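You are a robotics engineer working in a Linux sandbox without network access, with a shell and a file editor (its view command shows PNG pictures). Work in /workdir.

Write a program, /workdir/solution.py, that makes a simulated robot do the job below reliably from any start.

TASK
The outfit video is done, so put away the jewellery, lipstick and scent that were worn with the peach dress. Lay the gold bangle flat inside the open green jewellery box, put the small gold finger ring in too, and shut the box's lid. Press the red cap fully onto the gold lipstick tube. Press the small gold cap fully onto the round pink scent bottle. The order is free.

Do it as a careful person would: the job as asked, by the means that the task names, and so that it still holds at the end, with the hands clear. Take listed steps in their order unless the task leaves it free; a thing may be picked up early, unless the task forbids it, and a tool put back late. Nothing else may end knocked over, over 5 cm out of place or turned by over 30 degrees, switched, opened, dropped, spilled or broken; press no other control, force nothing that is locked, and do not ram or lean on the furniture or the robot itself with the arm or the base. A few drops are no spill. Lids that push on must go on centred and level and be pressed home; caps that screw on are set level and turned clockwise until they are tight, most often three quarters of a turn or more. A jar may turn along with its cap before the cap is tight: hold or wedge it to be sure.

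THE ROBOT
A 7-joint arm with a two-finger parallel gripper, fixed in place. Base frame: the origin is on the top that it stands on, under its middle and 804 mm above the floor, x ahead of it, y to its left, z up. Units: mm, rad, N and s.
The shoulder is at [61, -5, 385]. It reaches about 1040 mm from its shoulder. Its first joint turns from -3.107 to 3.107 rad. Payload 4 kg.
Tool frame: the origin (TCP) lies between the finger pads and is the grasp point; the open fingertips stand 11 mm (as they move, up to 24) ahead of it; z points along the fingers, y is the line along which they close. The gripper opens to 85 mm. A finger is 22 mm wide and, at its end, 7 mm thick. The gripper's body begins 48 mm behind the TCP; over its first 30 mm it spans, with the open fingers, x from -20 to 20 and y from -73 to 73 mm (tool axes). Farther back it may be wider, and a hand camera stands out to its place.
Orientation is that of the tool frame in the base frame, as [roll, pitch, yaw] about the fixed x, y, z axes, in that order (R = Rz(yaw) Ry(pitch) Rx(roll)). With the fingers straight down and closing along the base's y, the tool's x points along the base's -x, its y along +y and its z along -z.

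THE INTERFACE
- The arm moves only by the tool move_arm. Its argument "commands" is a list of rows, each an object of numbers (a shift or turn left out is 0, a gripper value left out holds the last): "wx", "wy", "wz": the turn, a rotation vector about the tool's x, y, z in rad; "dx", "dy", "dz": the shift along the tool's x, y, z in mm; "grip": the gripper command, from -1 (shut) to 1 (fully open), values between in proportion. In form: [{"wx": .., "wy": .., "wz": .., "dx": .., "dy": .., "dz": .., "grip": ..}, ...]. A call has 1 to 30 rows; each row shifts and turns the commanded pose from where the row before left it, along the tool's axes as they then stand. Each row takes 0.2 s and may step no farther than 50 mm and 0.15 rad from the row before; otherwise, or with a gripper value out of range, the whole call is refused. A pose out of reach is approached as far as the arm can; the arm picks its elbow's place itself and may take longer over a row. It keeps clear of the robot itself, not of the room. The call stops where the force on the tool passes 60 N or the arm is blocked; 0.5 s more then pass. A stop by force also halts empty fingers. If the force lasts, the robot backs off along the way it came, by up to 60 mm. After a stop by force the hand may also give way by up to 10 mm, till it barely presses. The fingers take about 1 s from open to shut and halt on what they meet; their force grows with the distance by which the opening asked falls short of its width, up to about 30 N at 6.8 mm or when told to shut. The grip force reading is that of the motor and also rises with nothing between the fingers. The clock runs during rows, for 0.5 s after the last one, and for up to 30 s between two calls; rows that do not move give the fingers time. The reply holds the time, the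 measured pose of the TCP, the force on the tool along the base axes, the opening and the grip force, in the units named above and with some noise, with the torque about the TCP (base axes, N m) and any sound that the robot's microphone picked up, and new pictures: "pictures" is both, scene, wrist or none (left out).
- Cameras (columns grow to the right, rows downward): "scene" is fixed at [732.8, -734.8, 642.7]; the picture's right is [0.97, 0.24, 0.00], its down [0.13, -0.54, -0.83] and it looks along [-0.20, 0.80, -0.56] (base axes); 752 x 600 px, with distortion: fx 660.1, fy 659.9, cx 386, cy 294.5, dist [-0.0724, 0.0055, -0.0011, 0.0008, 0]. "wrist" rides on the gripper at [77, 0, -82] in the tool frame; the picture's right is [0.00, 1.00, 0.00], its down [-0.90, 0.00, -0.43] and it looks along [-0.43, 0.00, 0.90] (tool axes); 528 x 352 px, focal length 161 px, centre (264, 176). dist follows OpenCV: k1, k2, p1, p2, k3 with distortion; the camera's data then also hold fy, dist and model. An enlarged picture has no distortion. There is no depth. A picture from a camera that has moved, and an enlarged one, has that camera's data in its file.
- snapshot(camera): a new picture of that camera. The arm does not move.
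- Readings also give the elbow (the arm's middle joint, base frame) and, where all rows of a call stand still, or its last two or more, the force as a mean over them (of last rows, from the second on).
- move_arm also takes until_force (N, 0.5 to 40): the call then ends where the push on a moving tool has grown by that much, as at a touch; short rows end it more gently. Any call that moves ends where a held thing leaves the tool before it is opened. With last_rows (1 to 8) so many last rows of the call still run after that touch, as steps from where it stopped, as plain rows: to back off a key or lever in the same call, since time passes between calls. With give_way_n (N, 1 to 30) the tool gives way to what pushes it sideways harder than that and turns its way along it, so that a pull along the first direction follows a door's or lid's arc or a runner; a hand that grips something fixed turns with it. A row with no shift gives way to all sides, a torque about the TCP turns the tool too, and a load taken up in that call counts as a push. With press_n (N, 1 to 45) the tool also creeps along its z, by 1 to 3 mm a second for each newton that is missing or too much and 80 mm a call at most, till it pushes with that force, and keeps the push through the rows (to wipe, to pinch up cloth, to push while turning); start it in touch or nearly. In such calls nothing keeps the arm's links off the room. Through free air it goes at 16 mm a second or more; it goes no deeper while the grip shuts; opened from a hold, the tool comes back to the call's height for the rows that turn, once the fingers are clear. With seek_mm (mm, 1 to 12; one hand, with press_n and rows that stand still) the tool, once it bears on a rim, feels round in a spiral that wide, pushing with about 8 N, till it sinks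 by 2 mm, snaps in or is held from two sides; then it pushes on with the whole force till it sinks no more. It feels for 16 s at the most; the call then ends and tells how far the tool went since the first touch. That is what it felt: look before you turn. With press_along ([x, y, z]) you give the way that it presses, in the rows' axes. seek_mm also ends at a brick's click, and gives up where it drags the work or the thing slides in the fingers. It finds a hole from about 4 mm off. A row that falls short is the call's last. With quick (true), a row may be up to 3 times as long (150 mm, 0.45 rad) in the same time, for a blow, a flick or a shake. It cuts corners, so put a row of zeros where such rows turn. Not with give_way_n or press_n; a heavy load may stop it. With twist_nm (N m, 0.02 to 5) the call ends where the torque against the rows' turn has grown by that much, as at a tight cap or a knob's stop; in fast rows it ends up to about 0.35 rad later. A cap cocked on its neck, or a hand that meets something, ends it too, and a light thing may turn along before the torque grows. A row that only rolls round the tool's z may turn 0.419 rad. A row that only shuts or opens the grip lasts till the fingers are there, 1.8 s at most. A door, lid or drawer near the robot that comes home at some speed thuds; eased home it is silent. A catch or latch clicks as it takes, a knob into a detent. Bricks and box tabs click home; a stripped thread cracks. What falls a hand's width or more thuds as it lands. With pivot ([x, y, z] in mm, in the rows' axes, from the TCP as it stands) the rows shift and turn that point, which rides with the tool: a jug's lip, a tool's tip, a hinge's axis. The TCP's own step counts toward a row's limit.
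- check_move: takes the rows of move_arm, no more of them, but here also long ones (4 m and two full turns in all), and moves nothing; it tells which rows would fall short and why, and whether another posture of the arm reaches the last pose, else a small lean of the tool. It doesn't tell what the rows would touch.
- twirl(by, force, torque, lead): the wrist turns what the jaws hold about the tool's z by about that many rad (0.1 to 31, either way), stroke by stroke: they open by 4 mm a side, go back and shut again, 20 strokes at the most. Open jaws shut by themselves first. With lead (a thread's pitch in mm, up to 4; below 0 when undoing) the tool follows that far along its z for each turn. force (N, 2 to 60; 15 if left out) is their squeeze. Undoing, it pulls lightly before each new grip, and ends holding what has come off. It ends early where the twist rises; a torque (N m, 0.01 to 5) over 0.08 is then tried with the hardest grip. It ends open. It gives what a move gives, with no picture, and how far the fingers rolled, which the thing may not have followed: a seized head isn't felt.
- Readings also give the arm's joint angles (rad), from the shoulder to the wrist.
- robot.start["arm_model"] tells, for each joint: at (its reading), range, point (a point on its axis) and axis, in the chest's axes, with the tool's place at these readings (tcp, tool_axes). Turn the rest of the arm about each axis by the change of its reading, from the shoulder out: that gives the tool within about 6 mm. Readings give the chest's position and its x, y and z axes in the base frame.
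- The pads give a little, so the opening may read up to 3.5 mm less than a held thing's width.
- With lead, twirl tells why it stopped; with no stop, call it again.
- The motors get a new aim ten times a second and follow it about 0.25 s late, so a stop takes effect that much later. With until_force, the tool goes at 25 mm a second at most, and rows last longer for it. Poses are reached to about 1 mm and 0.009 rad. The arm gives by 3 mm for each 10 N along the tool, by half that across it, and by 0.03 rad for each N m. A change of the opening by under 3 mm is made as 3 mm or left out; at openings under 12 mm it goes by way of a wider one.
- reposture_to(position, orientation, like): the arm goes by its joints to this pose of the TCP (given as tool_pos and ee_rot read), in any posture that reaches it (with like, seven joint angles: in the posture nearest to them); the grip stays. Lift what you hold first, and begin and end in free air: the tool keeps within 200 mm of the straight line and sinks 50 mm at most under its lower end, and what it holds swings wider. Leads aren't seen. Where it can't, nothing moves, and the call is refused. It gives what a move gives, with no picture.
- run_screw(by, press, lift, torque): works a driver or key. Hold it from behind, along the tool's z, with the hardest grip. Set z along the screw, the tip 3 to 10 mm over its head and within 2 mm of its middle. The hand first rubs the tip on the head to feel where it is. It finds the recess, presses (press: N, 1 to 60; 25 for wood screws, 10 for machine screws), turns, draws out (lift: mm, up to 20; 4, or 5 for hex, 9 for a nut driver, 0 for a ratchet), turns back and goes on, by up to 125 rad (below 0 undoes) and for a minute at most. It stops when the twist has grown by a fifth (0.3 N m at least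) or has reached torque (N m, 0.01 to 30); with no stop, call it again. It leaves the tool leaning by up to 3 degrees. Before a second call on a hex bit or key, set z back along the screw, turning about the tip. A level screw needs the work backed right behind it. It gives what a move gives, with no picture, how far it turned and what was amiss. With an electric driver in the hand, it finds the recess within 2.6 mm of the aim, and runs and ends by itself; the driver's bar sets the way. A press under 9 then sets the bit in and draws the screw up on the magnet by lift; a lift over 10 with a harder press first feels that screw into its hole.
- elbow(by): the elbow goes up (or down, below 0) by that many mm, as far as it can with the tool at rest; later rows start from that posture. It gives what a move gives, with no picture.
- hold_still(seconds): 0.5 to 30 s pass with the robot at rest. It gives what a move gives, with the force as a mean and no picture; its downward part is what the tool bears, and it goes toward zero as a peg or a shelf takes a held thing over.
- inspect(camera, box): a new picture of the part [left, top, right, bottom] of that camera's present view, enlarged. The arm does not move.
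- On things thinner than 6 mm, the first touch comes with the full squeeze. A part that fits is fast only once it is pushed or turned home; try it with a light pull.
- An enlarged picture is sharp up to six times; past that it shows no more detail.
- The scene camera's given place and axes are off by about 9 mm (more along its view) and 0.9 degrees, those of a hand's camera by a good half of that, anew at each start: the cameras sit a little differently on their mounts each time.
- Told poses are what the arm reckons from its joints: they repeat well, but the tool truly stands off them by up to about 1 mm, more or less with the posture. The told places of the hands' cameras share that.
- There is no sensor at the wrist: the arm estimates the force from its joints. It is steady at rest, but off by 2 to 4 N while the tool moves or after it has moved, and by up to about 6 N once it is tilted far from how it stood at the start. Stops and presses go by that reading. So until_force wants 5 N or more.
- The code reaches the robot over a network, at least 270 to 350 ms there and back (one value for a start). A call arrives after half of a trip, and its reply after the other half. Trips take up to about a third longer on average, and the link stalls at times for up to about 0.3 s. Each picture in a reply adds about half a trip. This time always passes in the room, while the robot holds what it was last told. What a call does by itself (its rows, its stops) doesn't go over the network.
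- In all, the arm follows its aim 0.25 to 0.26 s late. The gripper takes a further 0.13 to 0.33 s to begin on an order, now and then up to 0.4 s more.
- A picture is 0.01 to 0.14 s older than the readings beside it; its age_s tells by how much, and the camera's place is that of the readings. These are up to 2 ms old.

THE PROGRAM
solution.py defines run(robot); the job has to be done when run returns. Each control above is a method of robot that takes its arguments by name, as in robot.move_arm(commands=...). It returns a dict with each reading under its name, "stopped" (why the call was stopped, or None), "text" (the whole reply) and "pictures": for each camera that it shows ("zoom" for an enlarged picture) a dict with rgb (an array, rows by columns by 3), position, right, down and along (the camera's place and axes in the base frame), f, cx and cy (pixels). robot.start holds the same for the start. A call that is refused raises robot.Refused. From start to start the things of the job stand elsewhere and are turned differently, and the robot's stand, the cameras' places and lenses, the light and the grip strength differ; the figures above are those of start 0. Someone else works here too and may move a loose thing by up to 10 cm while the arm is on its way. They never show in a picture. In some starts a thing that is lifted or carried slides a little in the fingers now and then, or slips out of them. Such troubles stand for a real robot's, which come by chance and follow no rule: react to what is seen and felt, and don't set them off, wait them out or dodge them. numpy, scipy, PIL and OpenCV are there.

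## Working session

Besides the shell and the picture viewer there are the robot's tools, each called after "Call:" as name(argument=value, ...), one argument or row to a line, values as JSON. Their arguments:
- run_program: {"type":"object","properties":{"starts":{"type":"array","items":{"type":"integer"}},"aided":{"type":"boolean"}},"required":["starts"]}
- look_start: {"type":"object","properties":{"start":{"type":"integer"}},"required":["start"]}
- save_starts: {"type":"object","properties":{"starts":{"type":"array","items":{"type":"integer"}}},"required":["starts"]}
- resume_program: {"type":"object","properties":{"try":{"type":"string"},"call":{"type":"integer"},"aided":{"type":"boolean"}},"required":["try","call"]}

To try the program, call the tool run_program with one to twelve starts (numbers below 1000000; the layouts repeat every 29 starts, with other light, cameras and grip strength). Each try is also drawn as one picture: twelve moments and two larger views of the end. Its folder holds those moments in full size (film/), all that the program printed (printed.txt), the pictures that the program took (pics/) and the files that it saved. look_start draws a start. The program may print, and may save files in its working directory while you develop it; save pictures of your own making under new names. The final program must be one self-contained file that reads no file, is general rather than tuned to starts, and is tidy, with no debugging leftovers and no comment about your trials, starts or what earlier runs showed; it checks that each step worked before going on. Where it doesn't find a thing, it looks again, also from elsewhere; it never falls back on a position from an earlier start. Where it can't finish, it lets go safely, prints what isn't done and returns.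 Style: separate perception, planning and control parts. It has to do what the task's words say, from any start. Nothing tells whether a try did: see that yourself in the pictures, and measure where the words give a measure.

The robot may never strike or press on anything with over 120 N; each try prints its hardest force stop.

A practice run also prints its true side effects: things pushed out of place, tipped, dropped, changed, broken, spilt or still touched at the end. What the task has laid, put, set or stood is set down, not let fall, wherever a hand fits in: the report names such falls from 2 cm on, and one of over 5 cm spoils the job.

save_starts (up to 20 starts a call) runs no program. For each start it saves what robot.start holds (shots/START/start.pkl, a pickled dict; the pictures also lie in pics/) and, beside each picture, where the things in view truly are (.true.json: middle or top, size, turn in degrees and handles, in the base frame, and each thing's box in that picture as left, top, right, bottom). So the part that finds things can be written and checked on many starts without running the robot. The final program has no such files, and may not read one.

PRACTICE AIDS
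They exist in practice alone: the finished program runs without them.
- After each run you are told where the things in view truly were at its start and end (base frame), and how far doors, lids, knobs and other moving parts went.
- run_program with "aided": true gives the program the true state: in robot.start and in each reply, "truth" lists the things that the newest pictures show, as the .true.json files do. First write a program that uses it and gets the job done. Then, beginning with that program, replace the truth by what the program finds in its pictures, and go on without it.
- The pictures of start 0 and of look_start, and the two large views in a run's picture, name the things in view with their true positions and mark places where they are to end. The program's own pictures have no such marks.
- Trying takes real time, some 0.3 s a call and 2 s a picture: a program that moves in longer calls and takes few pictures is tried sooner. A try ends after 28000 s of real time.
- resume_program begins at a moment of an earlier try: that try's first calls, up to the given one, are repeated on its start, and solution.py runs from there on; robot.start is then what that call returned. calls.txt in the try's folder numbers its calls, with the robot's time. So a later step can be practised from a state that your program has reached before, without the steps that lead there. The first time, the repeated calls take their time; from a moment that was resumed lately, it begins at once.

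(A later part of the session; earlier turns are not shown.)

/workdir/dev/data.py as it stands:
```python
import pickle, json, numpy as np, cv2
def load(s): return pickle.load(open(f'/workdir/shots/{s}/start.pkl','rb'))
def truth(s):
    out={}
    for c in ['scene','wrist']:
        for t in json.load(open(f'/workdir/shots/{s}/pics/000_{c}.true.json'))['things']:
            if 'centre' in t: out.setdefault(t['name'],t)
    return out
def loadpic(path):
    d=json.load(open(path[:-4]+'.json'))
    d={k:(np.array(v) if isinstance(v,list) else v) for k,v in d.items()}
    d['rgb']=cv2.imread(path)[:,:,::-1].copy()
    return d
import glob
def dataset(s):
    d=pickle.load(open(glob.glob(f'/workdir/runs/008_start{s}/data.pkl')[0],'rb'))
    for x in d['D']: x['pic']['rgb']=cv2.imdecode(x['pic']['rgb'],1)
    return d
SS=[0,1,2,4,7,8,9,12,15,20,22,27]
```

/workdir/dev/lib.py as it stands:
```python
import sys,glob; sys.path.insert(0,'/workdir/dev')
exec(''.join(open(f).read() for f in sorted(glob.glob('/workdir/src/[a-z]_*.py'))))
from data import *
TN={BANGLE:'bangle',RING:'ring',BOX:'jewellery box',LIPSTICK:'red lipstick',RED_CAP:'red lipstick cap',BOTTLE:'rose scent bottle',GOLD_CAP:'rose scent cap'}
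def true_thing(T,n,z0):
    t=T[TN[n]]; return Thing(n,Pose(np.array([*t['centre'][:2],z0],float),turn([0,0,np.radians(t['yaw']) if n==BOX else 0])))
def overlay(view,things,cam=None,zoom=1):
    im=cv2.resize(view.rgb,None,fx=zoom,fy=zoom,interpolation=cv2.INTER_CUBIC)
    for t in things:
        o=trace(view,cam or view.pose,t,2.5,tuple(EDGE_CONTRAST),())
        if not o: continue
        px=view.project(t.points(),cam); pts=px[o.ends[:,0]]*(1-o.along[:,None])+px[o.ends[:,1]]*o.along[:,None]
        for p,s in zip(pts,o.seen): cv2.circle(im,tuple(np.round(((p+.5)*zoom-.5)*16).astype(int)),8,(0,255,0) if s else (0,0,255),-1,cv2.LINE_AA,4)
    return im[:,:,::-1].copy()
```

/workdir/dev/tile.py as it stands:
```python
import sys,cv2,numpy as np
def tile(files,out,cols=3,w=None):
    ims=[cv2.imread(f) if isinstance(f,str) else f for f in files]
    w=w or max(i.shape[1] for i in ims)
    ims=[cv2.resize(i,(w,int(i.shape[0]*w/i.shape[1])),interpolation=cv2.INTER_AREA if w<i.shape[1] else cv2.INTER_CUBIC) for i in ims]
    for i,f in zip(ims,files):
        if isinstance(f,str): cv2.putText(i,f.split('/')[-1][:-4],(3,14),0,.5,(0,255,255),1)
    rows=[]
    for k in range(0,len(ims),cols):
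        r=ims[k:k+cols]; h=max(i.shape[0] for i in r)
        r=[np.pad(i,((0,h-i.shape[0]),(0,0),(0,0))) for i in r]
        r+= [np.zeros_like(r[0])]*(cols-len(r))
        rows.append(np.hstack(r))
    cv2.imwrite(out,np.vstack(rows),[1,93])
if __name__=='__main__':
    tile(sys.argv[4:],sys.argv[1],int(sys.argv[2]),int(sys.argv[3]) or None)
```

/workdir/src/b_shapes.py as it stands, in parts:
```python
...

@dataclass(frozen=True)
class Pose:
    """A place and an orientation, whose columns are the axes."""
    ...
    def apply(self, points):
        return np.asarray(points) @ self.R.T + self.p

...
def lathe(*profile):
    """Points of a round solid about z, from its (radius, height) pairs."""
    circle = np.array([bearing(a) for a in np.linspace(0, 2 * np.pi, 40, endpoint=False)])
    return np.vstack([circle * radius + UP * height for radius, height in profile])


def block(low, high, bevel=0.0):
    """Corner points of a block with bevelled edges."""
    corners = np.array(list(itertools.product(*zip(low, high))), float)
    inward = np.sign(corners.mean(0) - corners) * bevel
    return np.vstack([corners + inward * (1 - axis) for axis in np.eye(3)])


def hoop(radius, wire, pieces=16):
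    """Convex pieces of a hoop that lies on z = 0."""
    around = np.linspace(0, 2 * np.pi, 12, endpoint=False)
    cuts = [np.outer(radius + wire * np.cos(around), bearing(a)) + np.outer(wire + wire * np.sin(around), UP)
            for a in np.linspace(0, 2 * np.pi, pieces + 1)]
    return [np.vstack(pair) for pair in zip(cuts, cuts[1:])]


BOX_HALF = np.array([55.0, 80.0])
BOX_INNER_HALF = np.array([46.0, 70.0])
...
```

```bash
cd /workdir && cat runs/008_start0/solution.py && cat dev/cal1.py dev/dims.py
```

```text
import numpy as np, cv2, pickle
from scipy.spatial.transform import Rotation as Rot
def pose(r):
    return np.array(r['tool_pos'],float), Rot.from_euler('xyz',r['ee_rot']).as_matrix()
def orient(head,tilt):
    # head: direction of tool x when upright; tilt leans the fingers toward head
    c,s=np.cos(head),np.sin(head)
    h=np.array([c,s,0.]);dn=np.array([0,0,-1.])
    z=np.cos(tilt)*dn+np.sin(tilt)*h
    x=np.cos(tilt)*h-np.sin(tilt)*dn
    return np.column_stack([x,np.cross(z,x),z])
class A:
    def __init__(s,robot):
        s.r=robot; s.last=robot.start; s.p,s.R=pose(s.last); s.log=[]
    def rows(s,p,R,step=45,rstep=0.14,grip=None,p0=None,R0=None):
        p0=s.p if p0 is None else p0; R0=s.R if R0 is None else R0
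        rv=Rot.from_matrix(R0.T@R).as_rotvec()
        n=max(1,int(np.ceil(max(np.linalg.norm(p-p0)/step,np.linalg.norm(rv)/rstep))))
        out=[];Rc=R0
        for i in range(n):
            d=Rc.T@(p-p0)/n; w=rv/n
            row=dict(dx=d[0],dy=d[1],dz=d[2],wx=w[0],wy=w[1],wz=w[2])
            if grip is not None: row['grip']=grip
            out.append({k:float(v) for k,v in row.items()})
            Rc=Rc@Rot.from_rotvec(w).as_matrix()
        return out
    def go(s,p,R=None,step=45,rstep=0.14,grip=None,**kw):
        p=np.array(p,float); R=s.R if R is None else R
        rows=s.rows(p,R,step,rstep,grip)
        for i in range(0,len(rows),30):
            s.last=s.r.move_arm(commands=rows[i:i+30],**kw)
            if s.last['stopped']: break
        mp,mR=pose(s.last)
        print('go',p.round(1),'err',(mp-p).round(2),Rot.from_matrix(R.T@mR).as_rotvec().round(4),s.last['stopped'],'F',s.last['ft_force'],'w',s.last['grip_width'],'t',s.last['time'],'q',np.round(s.last['joint angles'],2))
        if s.last['stopped'] or np.linalg.norm(mp-p)>5: s.p,s.R=mp,mR; print(s.last['text'])
        else: s.p,s.R=p,R
        return s.last
    def grip(s,w):
        s.last=s.r.move_arm(commands=[dict(grip=float(np.clip(w/42.5-1,-1,1)))])
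        print('grip',w,s.last['grip_width'],s.last['grasp_force'],s.last['time'])
        return s.last
def proj(c,P):
    d=np.atleast_2d(P)-c['position']
    x=d@c['right']/(d@c['along']); y=d@c['down']/(d@c['along'])
    if 'dist' in c:
        k1,k2,p1,p2,k3=c['dist']; r2=x*x+y*y; k=1+k1*r2+k2*r2*r2+k3*r2**3
        x,y=x*k+2*p1*x*y+p2*(r2+2*x*x),y*k+p1*(r2+2*y*y)+2*p2*x*y
    return np.column_stack([c['cx']+c['f']*x,c['cy']+c.get('fy',c['f'])*y])
def zoom(robot,name,cam,P,half):
    u,v=proj(cam,P)[0]
    H,W=cam['rgb'].shape[:2]
    hw=half*W/H
    u=np.clip(u,hw,W-hw); v=np.clip(v,half,H-half)
    r=robot.inspect(camera=name,box=[int(u-hw),int(v-half),int(u+hw),int(v+half)])
    return r
def fine(a,p,R=None,n=3,**kw):
    p=np.array(p,float); R=a.R if R is None else R
    a.go(p,R,**kw)
    for i in range(n):
        mp,mR=pose(a.last)
        e=p-mp; er=R@mR.T
        if np.linalg.norm(e)<0.25 and Rot.from_matrix(er).magnitude()<0.004: break
        a.go(a.p+e,er@a.R)
    print('  fine err',(pose(a.last)[0]-p).round(2))
def truth(r,n):
    for t in r.get('truth',[]):
        if t['name']==n and 'centre' in t: return t
def brief(r): print(' | '.join(l for l in r['text'].split('\n') if not l.startswith(('chest','elbow','joint'))))
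import json
def wrap(a): return (a+np.pi)%(2*np.pi)-np.pi
def cyl(p): return np.hypot(p[0]-60,p[1]),np.arctan2(p[1],p[0]-60)
def ht(R):
    h=np.arctan2(R[0,1],-R[1,1]); return h,np.arctan2(R[0,2]*np.cos(h)+R[1,2]*np.sin(h),-R[2,2])
def span(p,R): return np.linalg.norm(p-309.5*R[:,2]-[60,0,385])
def travel(a,p,h,t,**kw):
    r0,a0=cyl(a.p); r1,a1=cyl(p); h0,t0=ht(a.R); q=a.last['joint angles']
    rel0=wrap(h0-a0)
    if abs(rel0)>2.2 and rel0*(q[4]+q[6])<0: rel0-=2*np.pi*np.sign(rel0)
    rel1=wrap(h-a1); best=None
    sch=[lambda s:s,lambda s:min(1,2.5*s),lambda s:max(0,2.5*s-1.5)]
    for f in sch:
        for g in sch:
            P=[]
            for s in np.linspace(0,1,201):
                r=r0+s*(r1-r0); az=a0+s*(a1-a0)
                P.append((np.array([60+r*np.cos(az),r*np.sin(az),a.p[2]+s*(p[2]-a.p[2])]),orient(az+rel0+f(s)*(rel1-rel0),t0+g(s)*(t-t0))))
            sp=np.array([span(*x) for x in P[::10]]); m=min(20,715-sp.max(),sp.min()-290)
            if best is None or m>best[0]+1: best=(m,P)
    P=best[1]; rows=[]; cur=P[0]=(a.p,a.R); 
    for i in range(1,201):
        nx=P[i+1] if i<200 else None
        if nx is None or np.linalg.norm(nx[0]-cur[0])>45 or Rot.from_matrix(cur[1].T@nx[1]).magnitude()>0.14:
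            rows+=a.rows(P[i][0],P[i][1],49,0.149,None,*cur); cur=P[i]
    for i in range(0,len(rows),30):
        a.last=a.r.move_arm(commands=rows[i:i+30],**(kw if i+30>=len(rows) else {}))
    a.p,a.R=cur; mp,mR=pose(a.last)
    e=np.linalg.norm(mp-a.p)
    if e>3 or a.last['stopped']: print('TRAVEL',p.round(),round(rel1,2),round(t,2),'margin',round(best[0]),'err',e,a.last['stopped'],a.last['joint angles'])
    if e>8: a.p,a.R=mp,mR
    return a.last
def wcam(a):
    p,R=pose(a.last)
    return dict(position=p+R@[76.1,0,-81.4],right=R[:,1],down=R@[-.9027,0,-.4301],along=R@[-.4301,0,.9027],f=160.7,cx=264,cy=176,rgb=np.zeros((352,528,3)))
def run(robot):
    a=A(robot); D=[]
    T={t['name']:t for t in robot.start['truth'] if 'centre' in t}
    z0=T['jewellery box']['foot_top_z'][0]
    loc={'polish tin':(0,0),'red lipstick cap':(-99,382),'rose scent cap':(431,-63)}
    ref=[n for n in loc if n in T][0]
    for n,h in [('red lipstick cap',20),('rose scent cap',11)]:
        if n not in T:
            d=Rot.from_euler('z',T[ref]['yaw']-135,degrees=True).apply([*(np.array(loc[n])-loc[ref]),0])
            T[n]=dict(centre=[T[ref]['centre'][0]+d[0],T[ref]['centre'][1]+d[1],z0+h])
    def keep(tag,r):
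        for c,p in r['pictures'].items():
            D.append(dict(tag=tag,cam=c,pic=p,tool=pose(a.last),truth=r.get('truth'),q=a.last['joint angles']))
    keep('start',robot.start)
    for x in (0,336):
        for y in (0,268): keep('scene',robot.inspect(camera='scene',box=[x,y,x+416,y+332]))
    names=sorted(['bangle','ring','red lipstick','red lipstick cap','rose scent bottle','rose scent cap','jewellery box'],key=lambda n:cyl(T[n]['centre'])[1])
    if cyl(a.p)[1]>0: names=names[::-1]
    box=np.array(T['jewellery box']['centre'])
    cal=min(['bangle','ring','red lipstick cap'],key=lambda n:abs(cyl(T[n]['centre'])[0]-520))
    for n in names:
        c=np.array(T[n]['centre'],float); r,az=cyl(c); e=np.array([np.cos(az),np.sin(az),0])
        for zz in [230 if n!='jewellery box' else 280,110]:
            if zz<200 and (np.linalg.norm((c-box)[:2])<200 or r<330): continue
            for t in np.radians(np.arange(0,70,5)):
                R=orient(az,t); p=np.array([c[0],c[1],zz])-e*max(-20 if r<330 else 0,(R@[76,0,-81])@e+25)*(r>330)
                if span(p,R)<700: break
            rr=travel(a,p,az,t,pictures='wrist'); keep(n+' wide',rr)
            if n!='jewellery box':
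                dist=(c-rr['pictures']['wrist']['position'])@rr['pictures']['wrist']['along']
                keep(n,zoom(robot,'wrist',rr['pictures']['wrist'],c,max(30,161*(60 if n in('bangle','rose scent bottle') else 40)/dist)))
            if zz<200: travel(a,p+[0,0,120],az,t)
        if n==cal:
            et=np.array([-e[1],e[0],0])
            for dr,dt,zz,rel,t in [(0,0,200,-1.8,0),(0,0,200,0,0),(0,0,200,1.8,0),(0,0,340,1.8,0),(0,0,340,0,0),(0,0,340,-1.8,0),(-90,0,200,0,0),(-90,90,200,0,0),(-90,-90,200,0,0),(-60,0,200,0,0.4),(-60,0,200,0,-0.25)]:
                p=np.array([c[0],c[1],zz])+e*(dr+min(0,640-r))+et*dt
                travel(a,p,az+rel,t)
                w=wcam(a); dist=(c-w['position'])@w['along']
                keep('cal '+n,zoom(robot,'wrist',w,c,max(30,161*(60 if n=='bangle' else 40)/dist)))
    for d in D: d['pic']['rgb']=cv2.imencode('.png',d['pic']['rgb'])[1]
    pickle.dump(dict(T=T,D=D,z0=z0),open('data.pkl','wb'))
from lib import *
import time
out={}
for s in SS:
    d=dataset(s); X=[x for x in d['D'] if x['tag'].startswith('cal ')]
    n={v:k for k,v in TN.items()}[X[0]['tag'][4:]]
    V=[View.of(x['pic']) for x in X]; th=true_thing(d['T'],n,d['z0'])
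    t0=time.time()
    # per view fits first
    loc=[]
    for v in V:
        sc,t=match(v,v.colours,th,60); f=fit([v],t,[5,5,0,0,0,0,0],3); loc.append(f)
    def res(x):
        return np.concatenate([(v.project(th.middle+x[:3],remounted(v.pose,x[3:]))-v.project(f.thing.middle))/v.f*v.depth(th.middle)/0.2 for v,f in zip(V,loc)]+[x[3:]/np.array([4,4,4,.008,.008,.008])])
    r=least_squares(res,np.zeros(9),x_scale=[1]*6+[.002]*3); out[s]=r.x[3:]
    e=r.fun[:-6].reshape(-1,2)*0.2
    print(s,n,'sup',np.round([f.support[0] for f in loc],1).min(),'dpos',r.x[:3].round(2),'mount',r.x[3:6].round(2),np.degrees(r.x[6:]).round(2),'res',np.linalg.norm(e,axis=1).round(1),'%.1fs'%(time.time()-t0))
pickle.dump(out,open('dev/mounts.pkl','wb'))
from lib import *
from tile import tile
M=pickle.load(open('dev/mounts.pkl','rb'))
good=[0,1,2,4,9,12,22,27]
DS={s:dataset(s) for s in good}
def mk(n,q):
    if n==BANGLE: return [("gold",p) for p in hoop(q[0],q[1])]
    if n==RING: return [("gold",p) for p in hoop(q[0],q[1],12)]
    if n==RED_CAP: return [("red",lathe((q[0],0),(q[0],q[1]-.5),(q[0]-.5,q[1])))]
    if n==GOLD_CAP: return [("gold",lathe((q[0],0),(q[0],q[1]-.5),(q[0]-.5,q[1])))]
    if n==LIPSTICK: return [("gold",lathe((q[0],0),(q[0],q[1]))),("gold",lathe((q[2],q[1]),(q[2],q[3]))),("red",lathe((q[4],q[3]),(q[4],q[5]),(.5,q[6])))]
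    if n==BOTTLE: return [("pink",lathe((q[3],4),(q[4],10),(q[5],44),(q[6],q[7]))),("gold",lathe((q[0],q[1]),(q[0],q[2])))]
    if n==BOX: return [("green", block([-q[0],-q[1],0],[q[0],q[1],q[2]],1.5)),("green",block([-q[3],-q[4],q[5]],[q[6],q[4],q[7]],1.5)),("gold",lathe((q[8],0),(q[9],q[10]-3),(q[9]-2,q[10]))+[q[11],0,q[7]])]
Q={BANGLE:[35,3],RING:[10.2,2],RED_CAP:[9.5,40],GOLD_CAP:[10.5,22],LIPSTICK:[9.5,29,7.8,47,5.7,58,63],BOTTLE:[7.7,57,69,20,22,21,16,55],BOX:[55,80,50,55,80,51,55,58,5,7,17,-35]}
ims=[]
for n in Q:
    q=np.array(Q[n],float); obs=[]
    for s in good:
        d=DS[s]; th=true_thing(d['T'],n,d['z0'])
        for x in d['D']:
            if x['tag'] in (TN[n],'scene','cal '+TN[n]) or (n==BOX and x['tag'].endswith('wide')):
                v=View.of(x['pic'])
                if x['cam']=='wrist' or x['tag']!='scene': v.pose=remounted(v.pose,M[s])
                if v.depth(th.middle)>60 and v.contains(v.project(th.points())).mean()>.9:
                    sc,t=match(v,v.colours,th,45 if x['tag']=='scene' else 10)
                    if sc>0.3: obs.append([v,t if n!=BOX or x['tag']=='scene' else th,x['tag']])
    for f,p in [('005_start0','022'),('005_start0','010'),('005_start0','121'),('005_start0','084'),('004_start0','010'),('004_start0','006'),('006_start7','001'),('006_start7','049')]:
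        d=dataset(7) if '7' in f[4:] else DS[0]; th=true_thing(d['T'],n,d['z0']); v=View.of(loadpic(f'runs/{f}/pics/{p}_zoom.png'))
        if n in(LIPSTICK,BOX) and v.contains(v.project(th.points())).mean()>.9 and (n,p)not in[(LIPSTICK,'022')]:
            sc,t=match(v,v.colours,th,80)
            if sc>.3: obs.append([v,t,'x'])
    for it in range(5):
        SHAPES[n]=mk(n,q); O=[]
        for o in obs:
            f=fit([o[0]],o[1],[4,4,3 if n==BOX and o[2]in('scene','x') else 0,0,0,0.05*(n==BOX),0],3 if it<2 else 1); o[1]=f.thing
            ol=trace(o[0],o[0].pose,f.thing,max(2.5,(2.5 if it<2 else 1)*o[0].f/o[0].depth(f.thing.middle)),tuple(EDGE_CONTRAST),()); O.append((ol,f.support[0]))
        def res(qq):
            SHAPES[n]=mk(n,qq); R=[]
            for o,(ol,su) in zip(obs,O):
                if ol is None: continue
                e=ol.misfit(o[0].project(o[1].points()))[ol.seen]; N=ol.normals[ol.seen]; w=W[id(o)]
                if len(e)>5: R.append(e-N@np.linalg.lstsq(N*w[:,None],e*w,rcond=None)[0])
            return np.concatenate(R+[(qq-Q[n])*0.5])
        W={id(o):1/(1+ol.misfit(o[0].project(o[1].points()))[ol.seen]**2) for o,(ol,su) in zip(obs,O) if ol}
        q=least_squares(res,q,loss='cauchy',f_scale=0.7,max_nfev=8).x
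    SHAPES[n]=mk(n,q)
    print(n,len(obs),q.round(2),'support',np.percentile([s for _,s in O],[5,25,50,75]).round(2))
    sel=[o for o in obs if o[2]=='x'][:2]+[o for o in obs if o[2]=='scene'][:1]+[o for o in obs if o[2]not in('x','scene')][::5]
    for v,t,_ in sel[:4]:
        im=overlay(v,[t],zoom=2); px=v.project(t.points())*2; c=(px.min(0)+px.max(0))/2; h=int(np.ptp(px,axis=0).max()*1.2)
        ims.append(cv2.resize(cv2.getRectSubPix(im,(h,h),tuple(c)),(230,230),interpolation=cv2.INTER_AREA))
tile(ims,'dev/t.jpg',8)
```

View /workdir/start0/pics/000_scene.png

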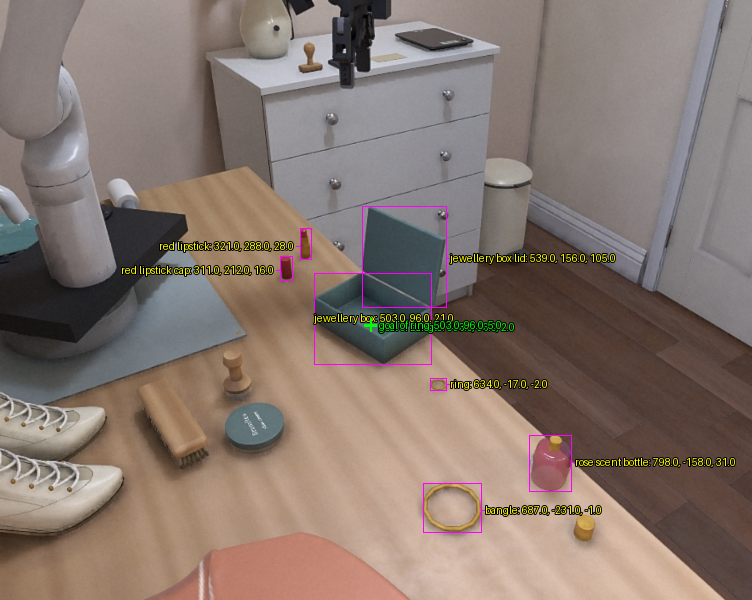

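```bash
cd /workdir && cat dev/geo.py && python dev/geo.py 2>&1 | head -70; nproc; free -g | head -2; python -c "
import sys; sys.path.insert(0,'dev')
from data import *
for t in truth(0).values(): print(t)
s=load(0); print(s.keys()); print(s['arm_model'])
"
```

```text
import sys; sys.path.insert(0,'dev')
from data import *; from base import *
import itertools
def back(c,uv,z):
    K=np.array([[c['f'],0,c['cx']],[0,c.get('fy',c['f']),c['cy']],[0,0,1]])
    x,y=cv2.undistortPoints(np.array([[uv]],float),K,c.get('dist',np.zeros(5)))[0,0]
    d=x*c['right']+y*c['down']+c['along']
    return c['position']+d*(z-c['position'][2])/d[2]
for s,pts in {7:[(452,352),(566,392),(556,360)],2:[(227,268),(171,222),(36,345),(153,238)],0:[(187,213),(72,320)],10:[(126,187),(56,325)],9:[(331,169),(497,157),(323,129),(457,128)],1:[(462,352),(574,385),(648,303),(566,368)]}.items():
    c=load(s)['pictures']['scene']
    print(s,[back(c,p,100)[:2].round(0) for p in pts])
def drawbox(im,c,p,R,lo,hi,col):
    C=np.array(list(itertools.product(*zip(lo,hi))),float)
    uv=proj(c,p+C@R.T)
    for i in range(8):
        for j in range(i):
            if bin(i^j).count('1')==1: cv2.line(im,tuple(uv[i].astype(int)),tuple(uv[j].astype(int)),col,1,cv2.LINE_AA)
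ims=[]
sc=load(7)['pictures']['scene']; p=np.array([480,300,120.]); look=np.arctan2(*(p-sc['position'])[1::-1])
for f,h,w in [('006',look+np.pi/2,85),('009',look,85),('011',look,25)]:
    c=loadpic(f'runs/006_start7/pics/{f}_zoom.png'); im=c['rgb'].copy(); R=orient(h,0)
    # remove the camera's offset using the ring's true place
    c['cx']+=0; 
    tip=11 if w==85 else 24
    obs={'006':None}
    uvr=proj(c,[627,335,-2])[0]; seen={'006':(114,336),'009':(114,336),'011':(114,336)}[f]
    c['cx']+=seen[0]*752/500-uvr[0]; c['cy']+=seen[1]*752/500-uvr[1]
    for sg in(1,-1):
        drawbox(im,c,p,R,(-11,sg*w/2,tip-38),(11,sg*(w/2+7),tip),(0,255,0))
    drawbox(im,c,p,R,(-20,-73,-78),(20,73,-48),(255,255,0))
    drawbox(im,c,p,R,(-62,-20,-125),(-38,20,-85),(0,255,255))
    drawbox(im,c,p,R,(64,-16,-116),(104,16,-74),(0,255,255))
    drawbox(im,c,p,R,(30,-48,-160),(80,48,-130),(255,0,255))
    ims.append(im[40:560,130:620])
cv2.imwrite('dev/t.jpg',np.hstack(ims)[:,:,::-1],[1,95])
7 [array([107., 262.]), array([-94., 246.]), array([-60., 194.])]
2 [array([117., 231.]), array([-109.,  238.]), array([  95., -100.]), array([-75., 182.])]
0 [array([128., 216.]), array([ 126., -123.])]
10 [array([115., 224.]), array([ 117., -111.])]
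9 [array([  88., -130.]), array([ 80., 215.]), array([-132., -130.]), array([-92., 172.])]
1 [array([122., 232.]), array([-78., 205.]), array([ -76., -139.]), array([-46., 167.])]
2
               total        used        free      shared  buff/cache   available
Mem:               3           0           3           0           0           3
{'name': 'bangle', 'centre': [687.0, -231.0, -1.0], 'size': [75.0, 75.0, 8.0], 'yaw': -5.0, 'tilt': 0, 'foot_top_z': [-5.0, 3.0], 'box': [423, 483, 481, 532]}
{'name': 'ring', 'centre': [634.0, -17.0, -2.0], 'size': [28.0, 24.0, 5.0], 'yaw': 100.0, 'tilt': 0, 'foot_top_z': [-5.0, 1.0], 'box': [430, 378, 446, 390]}
{'name': 'jewellery box', 'centre': [503.0, 96.0, 21.0], 'size': [110.0, 160.0, 50.0], 'yaw': 60.0, 'tilt': 0, 'foot_top_z': [-4.0, 46.0], 'box': [314, 273, 431, 364]}
{'name': 'jewellery box lid', 'centre': [539.0, 156.0, 105.0], 'moves': 'turns', 'axis': [-0.86, 0.51, 0.0], 'pivot': [531.0, 144.0, 47.0], 'now': 100.0, 'shut_open': [0.0, 100.0], 'box': [362, 206, 446, 307]}
{'name': 'red lipstick', 'centre': [321.0, 288.0, 28.0], 'size': [19.0, 19.0, 63.0], 'yaw': -140.0, 'tilt': 0, 'foot_top_z': [-4.0, 59.0], 'box': [300, 228, 311, 259]}
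{'name': 'rose scent bottle', 'centre': [798.0, -158.0, 31.0], 'size': [48.0, 48.0, 69.0], 'yaw': 97.0, 'tilt': 0, 'foot_top_z': [-4.0, 65.0], 'box': [529, 435, 571, 491]}
{'name': 'red lipstick cap', 'centre': [311.0, 212.0, 16.0], 'size': [19.0, 19.0, 40.0], 'yaw': 135.0, 'tilt': 0, 'foot_top_z': [-4.0, 36.0], 'box': [280, 256, 292, 280]}
dict_keys(['stopped', 'text', 'time', 'tool_pos', 'ee_rot', 'ft_force', 'wrist_torque', 'grip_width', 'grasp_force', 'joint angles', 'elbow', 'chest position', 'chest axes', 'pictures', 'arm_model'])
{'at': [0.26913, 0.42987, -0.45466, 1.48597, 0.19268, 1.27043, 2.39669], 'range': [[-3.05433, 3.05433], [-2.19911, 2.19911], [-3.05433, 3.05433], [0.03491, 2.53073], [-3.05433, 3.05433], [-2.04204, 2.04204], [-3.05433, 3.05433]], 'point': [[60.0, 0.0, -128.3], [61.4, -5.2, 0.0], [147.6, 12.0, 191.3], [228.2, 40.1, 383.7], [370.6, 179.9, 323.2], [444.8, 248.7, 291.8], [444.7, 248.8, 124.3]], 'axis': [[0.0, 0.0, 1.0], [-0.2659, 0.964, 0.0], [-0.4017, -0.1108, -0.909], [-0.6237, 0.76, 0.183], [-0.7022, -0.6475, 0.296], [-0.6779, 0.7352, 0.0], [0.0001, 0.0, 1.0]], 'slides': [False, False, False, False, False, False, False], 'tcp': [444.7, 248.8, -17.7], 'tool_axes': [[-1.0, -0.0001, 0.0001], [-0.0001, 1.0, 0.0], [-0.0001, 0.0, -1.0]]}
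```

View /workdir/dev/m1.jpg

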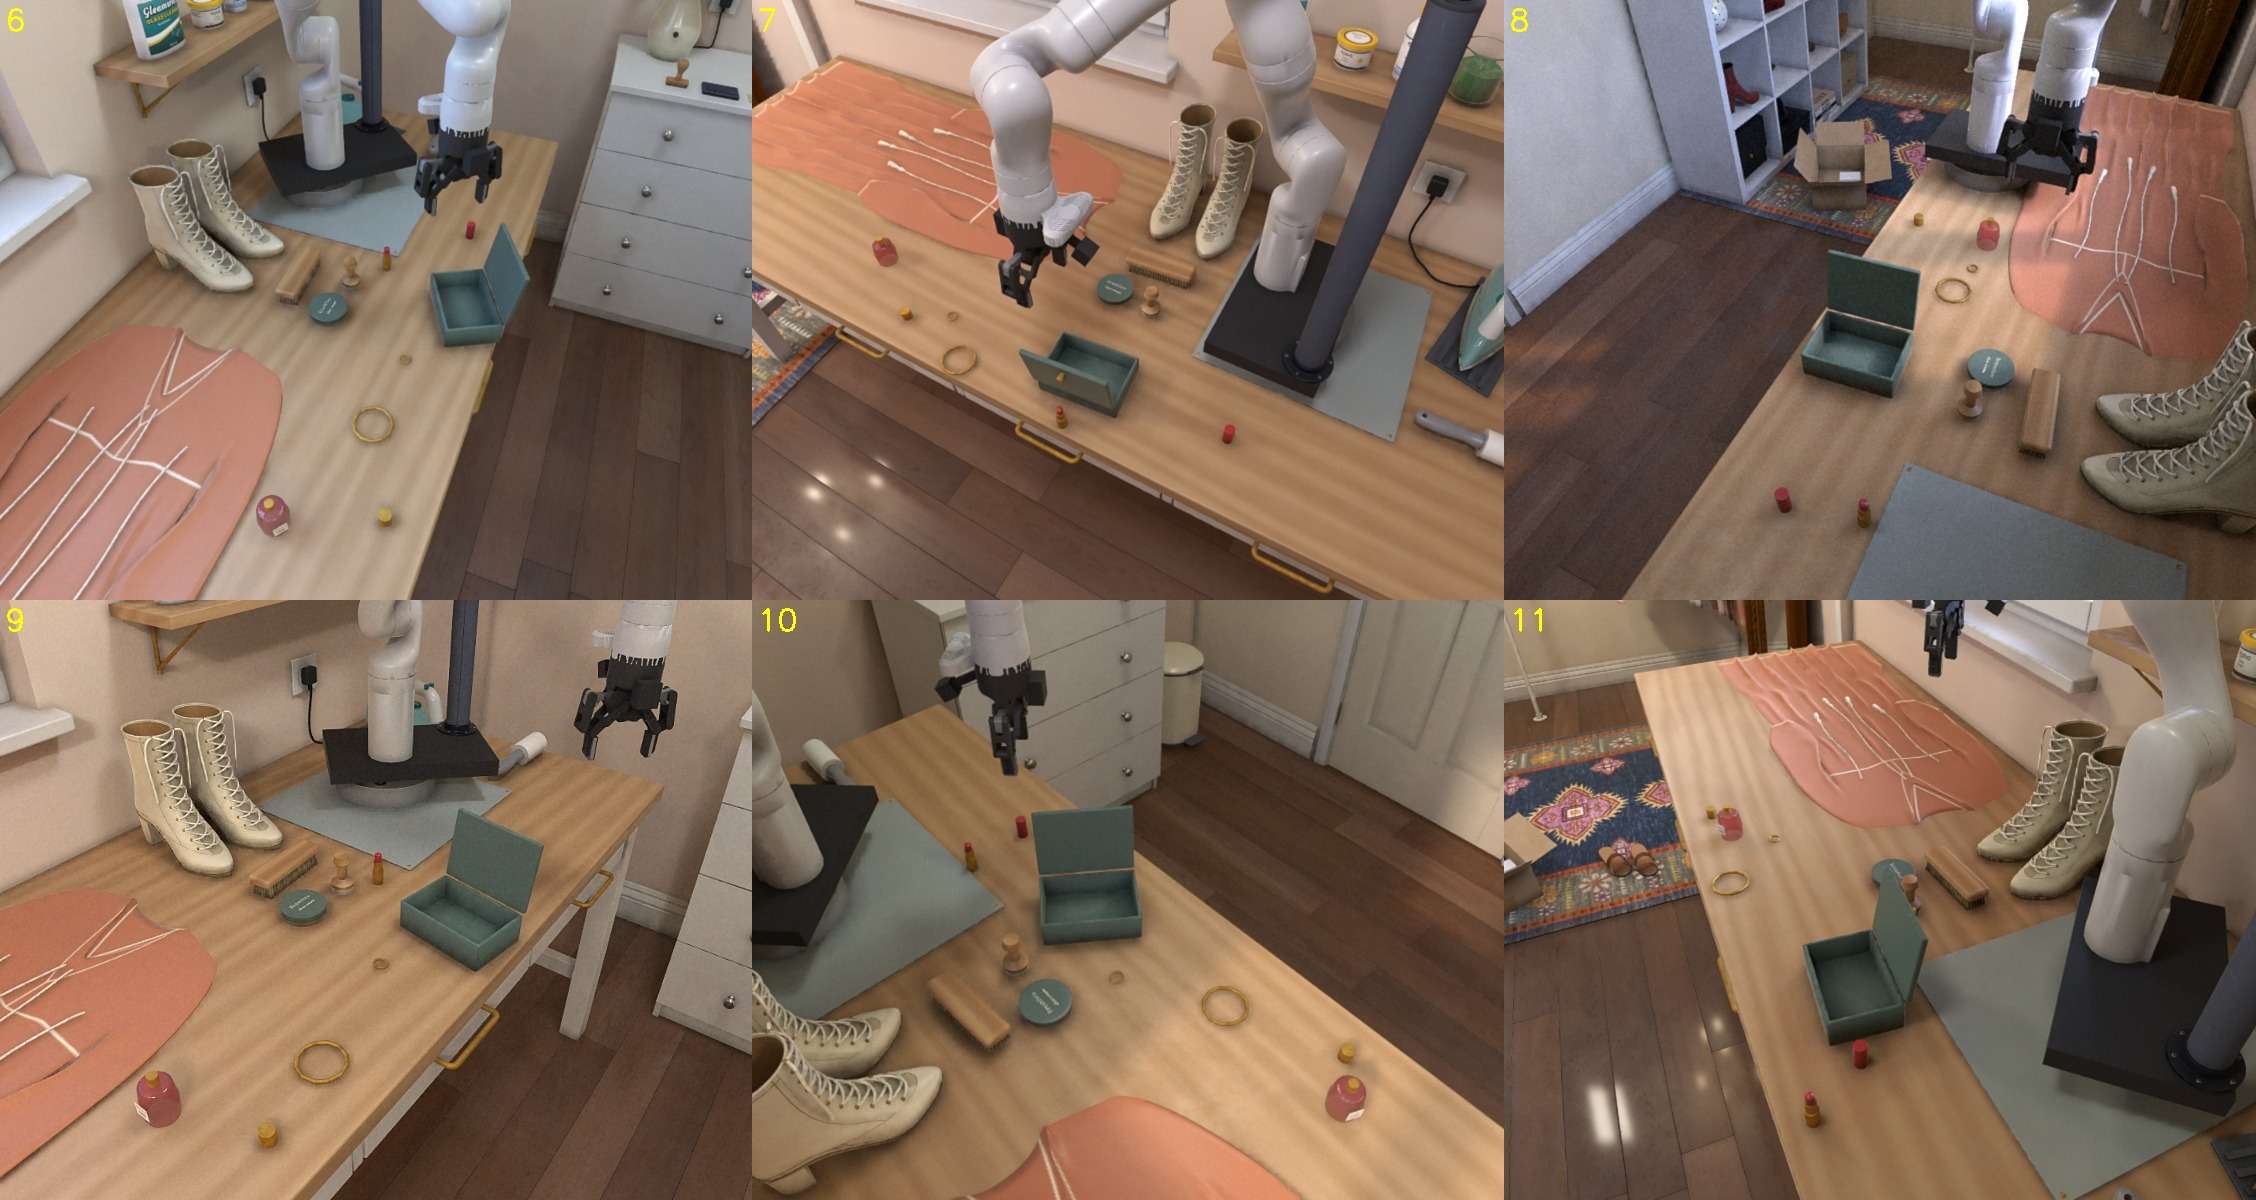

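```bash
cd /workdir && python - <<'E'
import re
p='src/b_shapes.py'; s=open(p).read()
a=s.index('BOX_HALF = '); b=s.index('@dataclass(frozen=True)\nclass Thing')
s=s[:a]+'''BOX_HALF = np.array([54.5, 79.5])
BOX_INNER_HALF = np.array([46.0, 70.0])
BOX_HEIGHT = 50.0
BOX_FLOOR = 6.0
HINGE = np.array([55.0, 0.0, 51.0])
LID_THICKNESS = 8.0
LID_OPEN = np.radians(100)
KNOB = np.array([-38.0, 0.0, HINGE[2] + LID_THICKNESS])
KNOB_HEIGHT = 15.0
KNOB_RADIUS = 7.0

BANGLE, RING, BOX = "bangle", "ring", "jewellery box"
LIPSTICK, RED_CAP, BOTTLE, GOLD_CAP = "lipstick", "red cap", "scent bottle", "gold cap"

# Each thing as convex, coloured parts; its origin is the middle of its foot.
SHAPES = {
    BOX: [("green", block([*-BOX_HALF, 0], [*BOX_HALF, BOX_HEIGHT], 1.5)),
          ("green", block([*-BOX_HALF, HINGE[2]], [*BOX_HALF, KNOB[2]], 1.5)),
          ("gold", lathe((4.5, 0), (KNOB_RADIUS, KNOB_HEIGHT - 3), (5, KNOB_HEIGHT)) + KNOB)],
    BOTTLE: [("pink", lathe((21, 4), (23, 10), (22, 44), (19, 52))),
             ("gold", lathe((7.1, 55.1), (7.1, 66.4)))],
    LIPSTICK: [("gold", lathe((9.3, 0), (9.3, 27.9))),
               ("gold", lathe((7.5, 27.9), (7.5, 44.8))),
               ("red", lathe((5.8, 44.8), (5.8, 57.8), (0.5, 61.6)))],
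    RED_CAP: [("red", lathe((9.6, 0), (9.6, 38.7), (9.1, 39.2)))],
    BANGLE: [("gold", piece) for piece in hoop(32.6, 2.8, 14)],
    GOLD_CAP: [("gold", lathe((10.5, 0), (10.5, 20.0), (10.0, 20.5)))],
    RING: [("gold", piece) for piece in hoop(10.5, 1.9, 12)],
}


'''+s[b:]
open(p,'w').write(s)
E
cat > dev/lay.py <<'E'
from lib import *
def fullT(s):
    T=truth(s); z0=T['jewellery box']['foot_top_z'][0]
    loc={'polish tin':(0,0),'red lipstick cap':(-99,382),'rose scent cap':(431,-63)}
    ref=[n for n in loc if n in T][0]
    for n,h in [('red lipstick cap',20),('rose scent cap',11)]:
        if n not in T:
            d=Rotation.from_euler('z',T[ref]['yaw']-135,degrees=True).apply([*(np.array(loc[n])-loc[ref]),0])
            T[n]=dict(centre=[T[ref]['centre'][0]+d[0],T[ref]['centre'][1]+d[1],z0+h])
    return T,z0
if __name__=='__main__':
  for s in range(29):
    T,z0=fullT(s); o=[]
    for n in TN:
        if TN[n] not in T: o.append(n[:4]+' ?'); continue
        c=T[TN[n]]['centre']; az=np.degrees(np.arctan2(c[1],c[0]-60))
        o.append('%s %3d@%4d'%(n[:5],np.hypot(c[0]-60,c[1]),az)+(' y%4d'%((T[TN[n]]['yaw']-az+180)%360-180) if n==BOX else ''))
    print('%2d'%s,int(z0),'|'.join(o), [k for k in T if k not in TN.values() and 'lid' not in k])
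E
cd dev && python lay.py | cut -c1-200
```

```text
 0 -4 bangl 668@ -20|ring 574@  -1|jewel 453@  12 y  47|lipst 388@  47|red c 328@  40|scent 754@ -12|gold  815@ -16 []
 1 -4 bangl 628@  40|ring 463@  23|jewel 436@  51 y-173|lipst 299@  39|red c 322@  97|scent 876@  28|gold  752@  30 ['polish dauber', 'polish tin', 'third bench drawer', 'shoe brush']
 2 -4 bangl 625@  35|ring 514@  27|jewel 461@  53 y  70|lipst 297@  70|red c 325@  79|scent 787@  32|gold  840@  26 []
 3 -4 bangl 579@ -21|ring 469@   2|jewel 338@   8 y  96|lipst 321@  43|red c 278@  49|scent 914@ -20|gold  748@ -18 ['polish tin', 'polish dauber', 'shoe brush', 'third bench drawer']
 4 -4 bangl 748@  -5|ring 645@  -1|jewel 593@  -9 y-128|lipst 344@  46|red c 377@  40|scent 869@ -20|gold  839@ -13 ['polish dauber', 'polish tin', 'shoe brush']
 5 -4 bangl 646@ -21|ring 633@ -11|jewel 557@   2 y  37|lipst 431@  37|red c 328@  40|scent 755@ -18|gold  815@ -16 ['polish dauber', 'polish tin', 'shoe brush', 'third bench drawer']
 6 -4 bangl 675@ -12|ring 555@  -4|jewel 509@  12 y  60|lipst 310@   4|red c 377@  40|scent 833@ -24|gold  839@ -13 ['polish dauber', 'polish tin', 'shoe brush', 'third bench drawer']
 7 -4 bangl 639@  40|ring 658@  30|jewel 407@  54 y  40|lipst 492@  61|red c 322@  97|scent 846@  19|gold  752@  30 ['polish dauber', 'polish tin', 'shoe brush']
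 8 0 bangl 414@   8|ring 340@  12|jewel 643@  -3 y-173|lipst 900@   5|red c 920@  -1|scent 257@  18|gold  243@ -19 ['polish tin', 'boot lace end', 'shoe brush', 'polish dauber', 'laced boot']
 9 -4 bangl 736@ -15|ring 538@ -10|jewel 473@   4 y 121|lipst 320@ -12|red c 336@  31|scent 857@ -27|gold  858@ -18 []
10 -4 bangl 703@ -12|ring 532@ -11|jewel 469@   1 y  97|lipst 274@  25|red c 385@  33|scent 890@ -20|gold  883@ -15 ['polish dauber', 'polish tin', 'shoe brush']Traceback (most recent call last):
  File "/workdir/dev/lay.py", line 13, in <module>
    T,z0=fullT(s); o=[]
         ~~~~~^^^
  File "/workdir/dev/lay.py", line 5, in fullT
    ref=[n for n in loc if n in T][0]
        ~~~~~~~~~~~~~~~~~~~~~~~~~~^^^
IndexError: list index out of range
```

```bash
cd /workdir/dev && python - <<'E'
s=open('lay.py').read()
s=s.replace("    ref=[n for n in loc if n in T][0]\n","    ref=[n for n in loc if n in T]\n    if not ref: return T,z0\n    ref=ref[0]\n").replace(", [k for k in T if k not in TN.values() and 'lid' not in k]","")
open('lay.py','w').write(s)
E
python lay.py | tail -18| cut -c1-200; python - <<'E'
from data import *
for s in (1,8):
  for t in truth(s).values():
    if t['name'] in('polish dauber','polish tin','shoe brush','laced boot'): print(s,t)
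E
```

```text
11 -4 bangl 658@  -1|ring 675@ -14|jewel 372@  22 y-163|lipst 463@  48|red  ?|scent 755@ -11|gold ?
12 0 bangl 729@  32|ring 626@  20|jewel 483@  49 y -84|lipst 249@  58|red c 320@  88|scent 957@  26|gold  796@  28
13 -4 bangl 572@ -17|ring 719@  -9|jewel 523@   0 y 168|lipst 371@  61|red c 328@  40|scent 873@ -25|gold  815@ -16
14 -4 bangl 801@ -22|ring 642@ -29|jewel 563@  -9 y-116|lipst 343@  74|red c 278@  49|scent 650@ -22|gold  748@ -18
15 0 bangl 428@ -11|ring 560@  -7|jewel 602@   4 y-112|lipst 768@   2|red c 920@  -1|scent 408@   0|gold  244@ -19
16 -4 bangl 591@ -21|ring 539@  -7|jewel 340@  -1 y -47|lipst 260@  22|red c 278@  49|scent 714@ -28|gold  747@ -18
17 -4 bangl 684@  -2|ring 572@ -26|jewel 517@  13 y -73|lipst 324@  36|red c 385@  33|scent 817@ -23|gold  883@ -15
18 0 bangl 772@ -24|ring 345@ -20|jewel 405@  14 y  51|lipst 277@  -3|red c 288@  29|scent 853@ -33|gold  837@ -21
19 -4 bangl 667@ -20|ring 481@ -21|jewel 388@  24 y -77|lipst 501@  13|red c 328@  40|scent 599@  -9|gold  815@ -16
20 -4 bangl 490@ -16|ring 596@ -28|jewel 289@  19 y  35|lipst 264@  66|red c 278@  49|scent 733@ -26|gold  748@ -18
21 -4 bangl 626@ -16|ring 484@ -11|jewel 327@  19 y  22|lipst 268@ -13|red c 279@  39|scent 888@ -30|gold  792@ -19
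22 0 bangl 703@ -16|ring 403@ -20|jewel 452@  -4 y -16|lipst 288@   2|red c 288@  29|scent 959@ -30|gold  837@ -21
23 -4 bangl 747@  -8|ring 653@  -2|jewel 503@   7 y 139|lipst 465@  33|red c 378@  40|scent 617@ -17|gold  839@ -13
24 -4 bangl 733@ -11|ring 605@  -4|jewel 462@   6 y  12|lipst 456@  28|red c 328@  40|scent 857@ -21|gold  815@ -16
25 -4 bangl 580@  -7|ring 535@   0|jewel 392@   0 y-130|lipst 467@   9|red c 328@  40|scent 596@ -20|gold  815@ -16
26 -4 bangl 552@   0|ring 453@  11|jewel 407@  -1 y-131|lipst 434@  27|red c 328@  40|scent 910@ -19|gold  815@ -16
27 -4 bangl 733@  -6|ring 615@   0|jewel 466@   4 y 147|lipst 454@  24|red c 385@  33|scent 847@ -21|gold  883@ -15
28 -4 bangl 636@ -15|ring 607@  -5|jewel 329@  11 y  -5|lipst 394@  45|red  ?|scent 771@ -25|gold ?
1 {'name': 'polish dauber', 'centre': [270.0, 130.0, 33.0], 'size': [40.0, 40.0, 74.0], 'yaw': 180.0, 'tilt': 0, 'foot_top_z': [-4.0, 70.0], 'box': [408, 316, 428, 355]}
1 {'name': 'polish tin', 'centre': [360.0, 120.0, 4.0], 'size': [71.0, 71.0, 16.0], 'yaw': 180.0, 'tilt': 0, 'foot_top_z': [-4.0, 12.0], 'box': [379, 334, 403, 344]}
1 {'name': 'shoe brush', 'centre': [300.0, 25.0, 16.0], 'size': [150.0, 46.0, 40.0], 'yaw': -175.0, 'tilt': 0, 'foot_top_z': [-4.0, 36.0], 'box': [400, 295, 471, 337]}
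8 {'name': 'polish tin', 'centre': [640.0, 180.0, 8.0], 'size': [71.0, 71.0, 16.0], 'yaw': 0.0, 'tilt': 0, 'foot_top_z': [0.0, 16.0], 'box': [464, 376, 504, 392]}
8 {'name': 'shoe brush', 'centre': [700.0, 275.0, 20.0], 'size': [150.0, 46.0, 40.0], 'yaw': 5.0, 'tilt': 0, 'foot_top_z': [0.0, 40.0], 'box': [514, 368, 557, 460]}
8 {'name': 'polish dauber', 'centre': [730.0, 170.0, 37.0], 'size': [40.0, 40.0, 74.0], 'yaw': 0.0, 'tilt': 0, 'foot_top_z': [0.0, 74.0], 'box': [453, 380, 478, 422]}
8 {'name': 'laced boot', 'centre': [647.0, 481.0, 118.0], 'size': [251.0, 86.0, 235.0], 'yaw': 90.0, 'tilt': 0, 'foot_top_z': [0.0, 235.0], 'box': [590, 325, 786, 450]}
```

```bash
cd /workdir && ls runs/006_start7/pics | grep png | head -70 | tr '\n' ' '; python dev/tile.py dev/t.jpg 3 660 runs/006_start7/pics/{001,049,061}_zoom.png runs/005_start0/pics/{013,021,083}_zoom.png
```

```text
000_scene.png 000_wrist.png 001_zoom.png 002_zoom.png 006_zoom.png 009_zoom.png 011_zoom.png 048_wrist.png 049_zoom.png 052_scene.png 053_scene.png 054_scene.png 055_scene.png 056_scene.png 057_scene.png 058_scene.png 060_scene.png 061_zoom.png 
```

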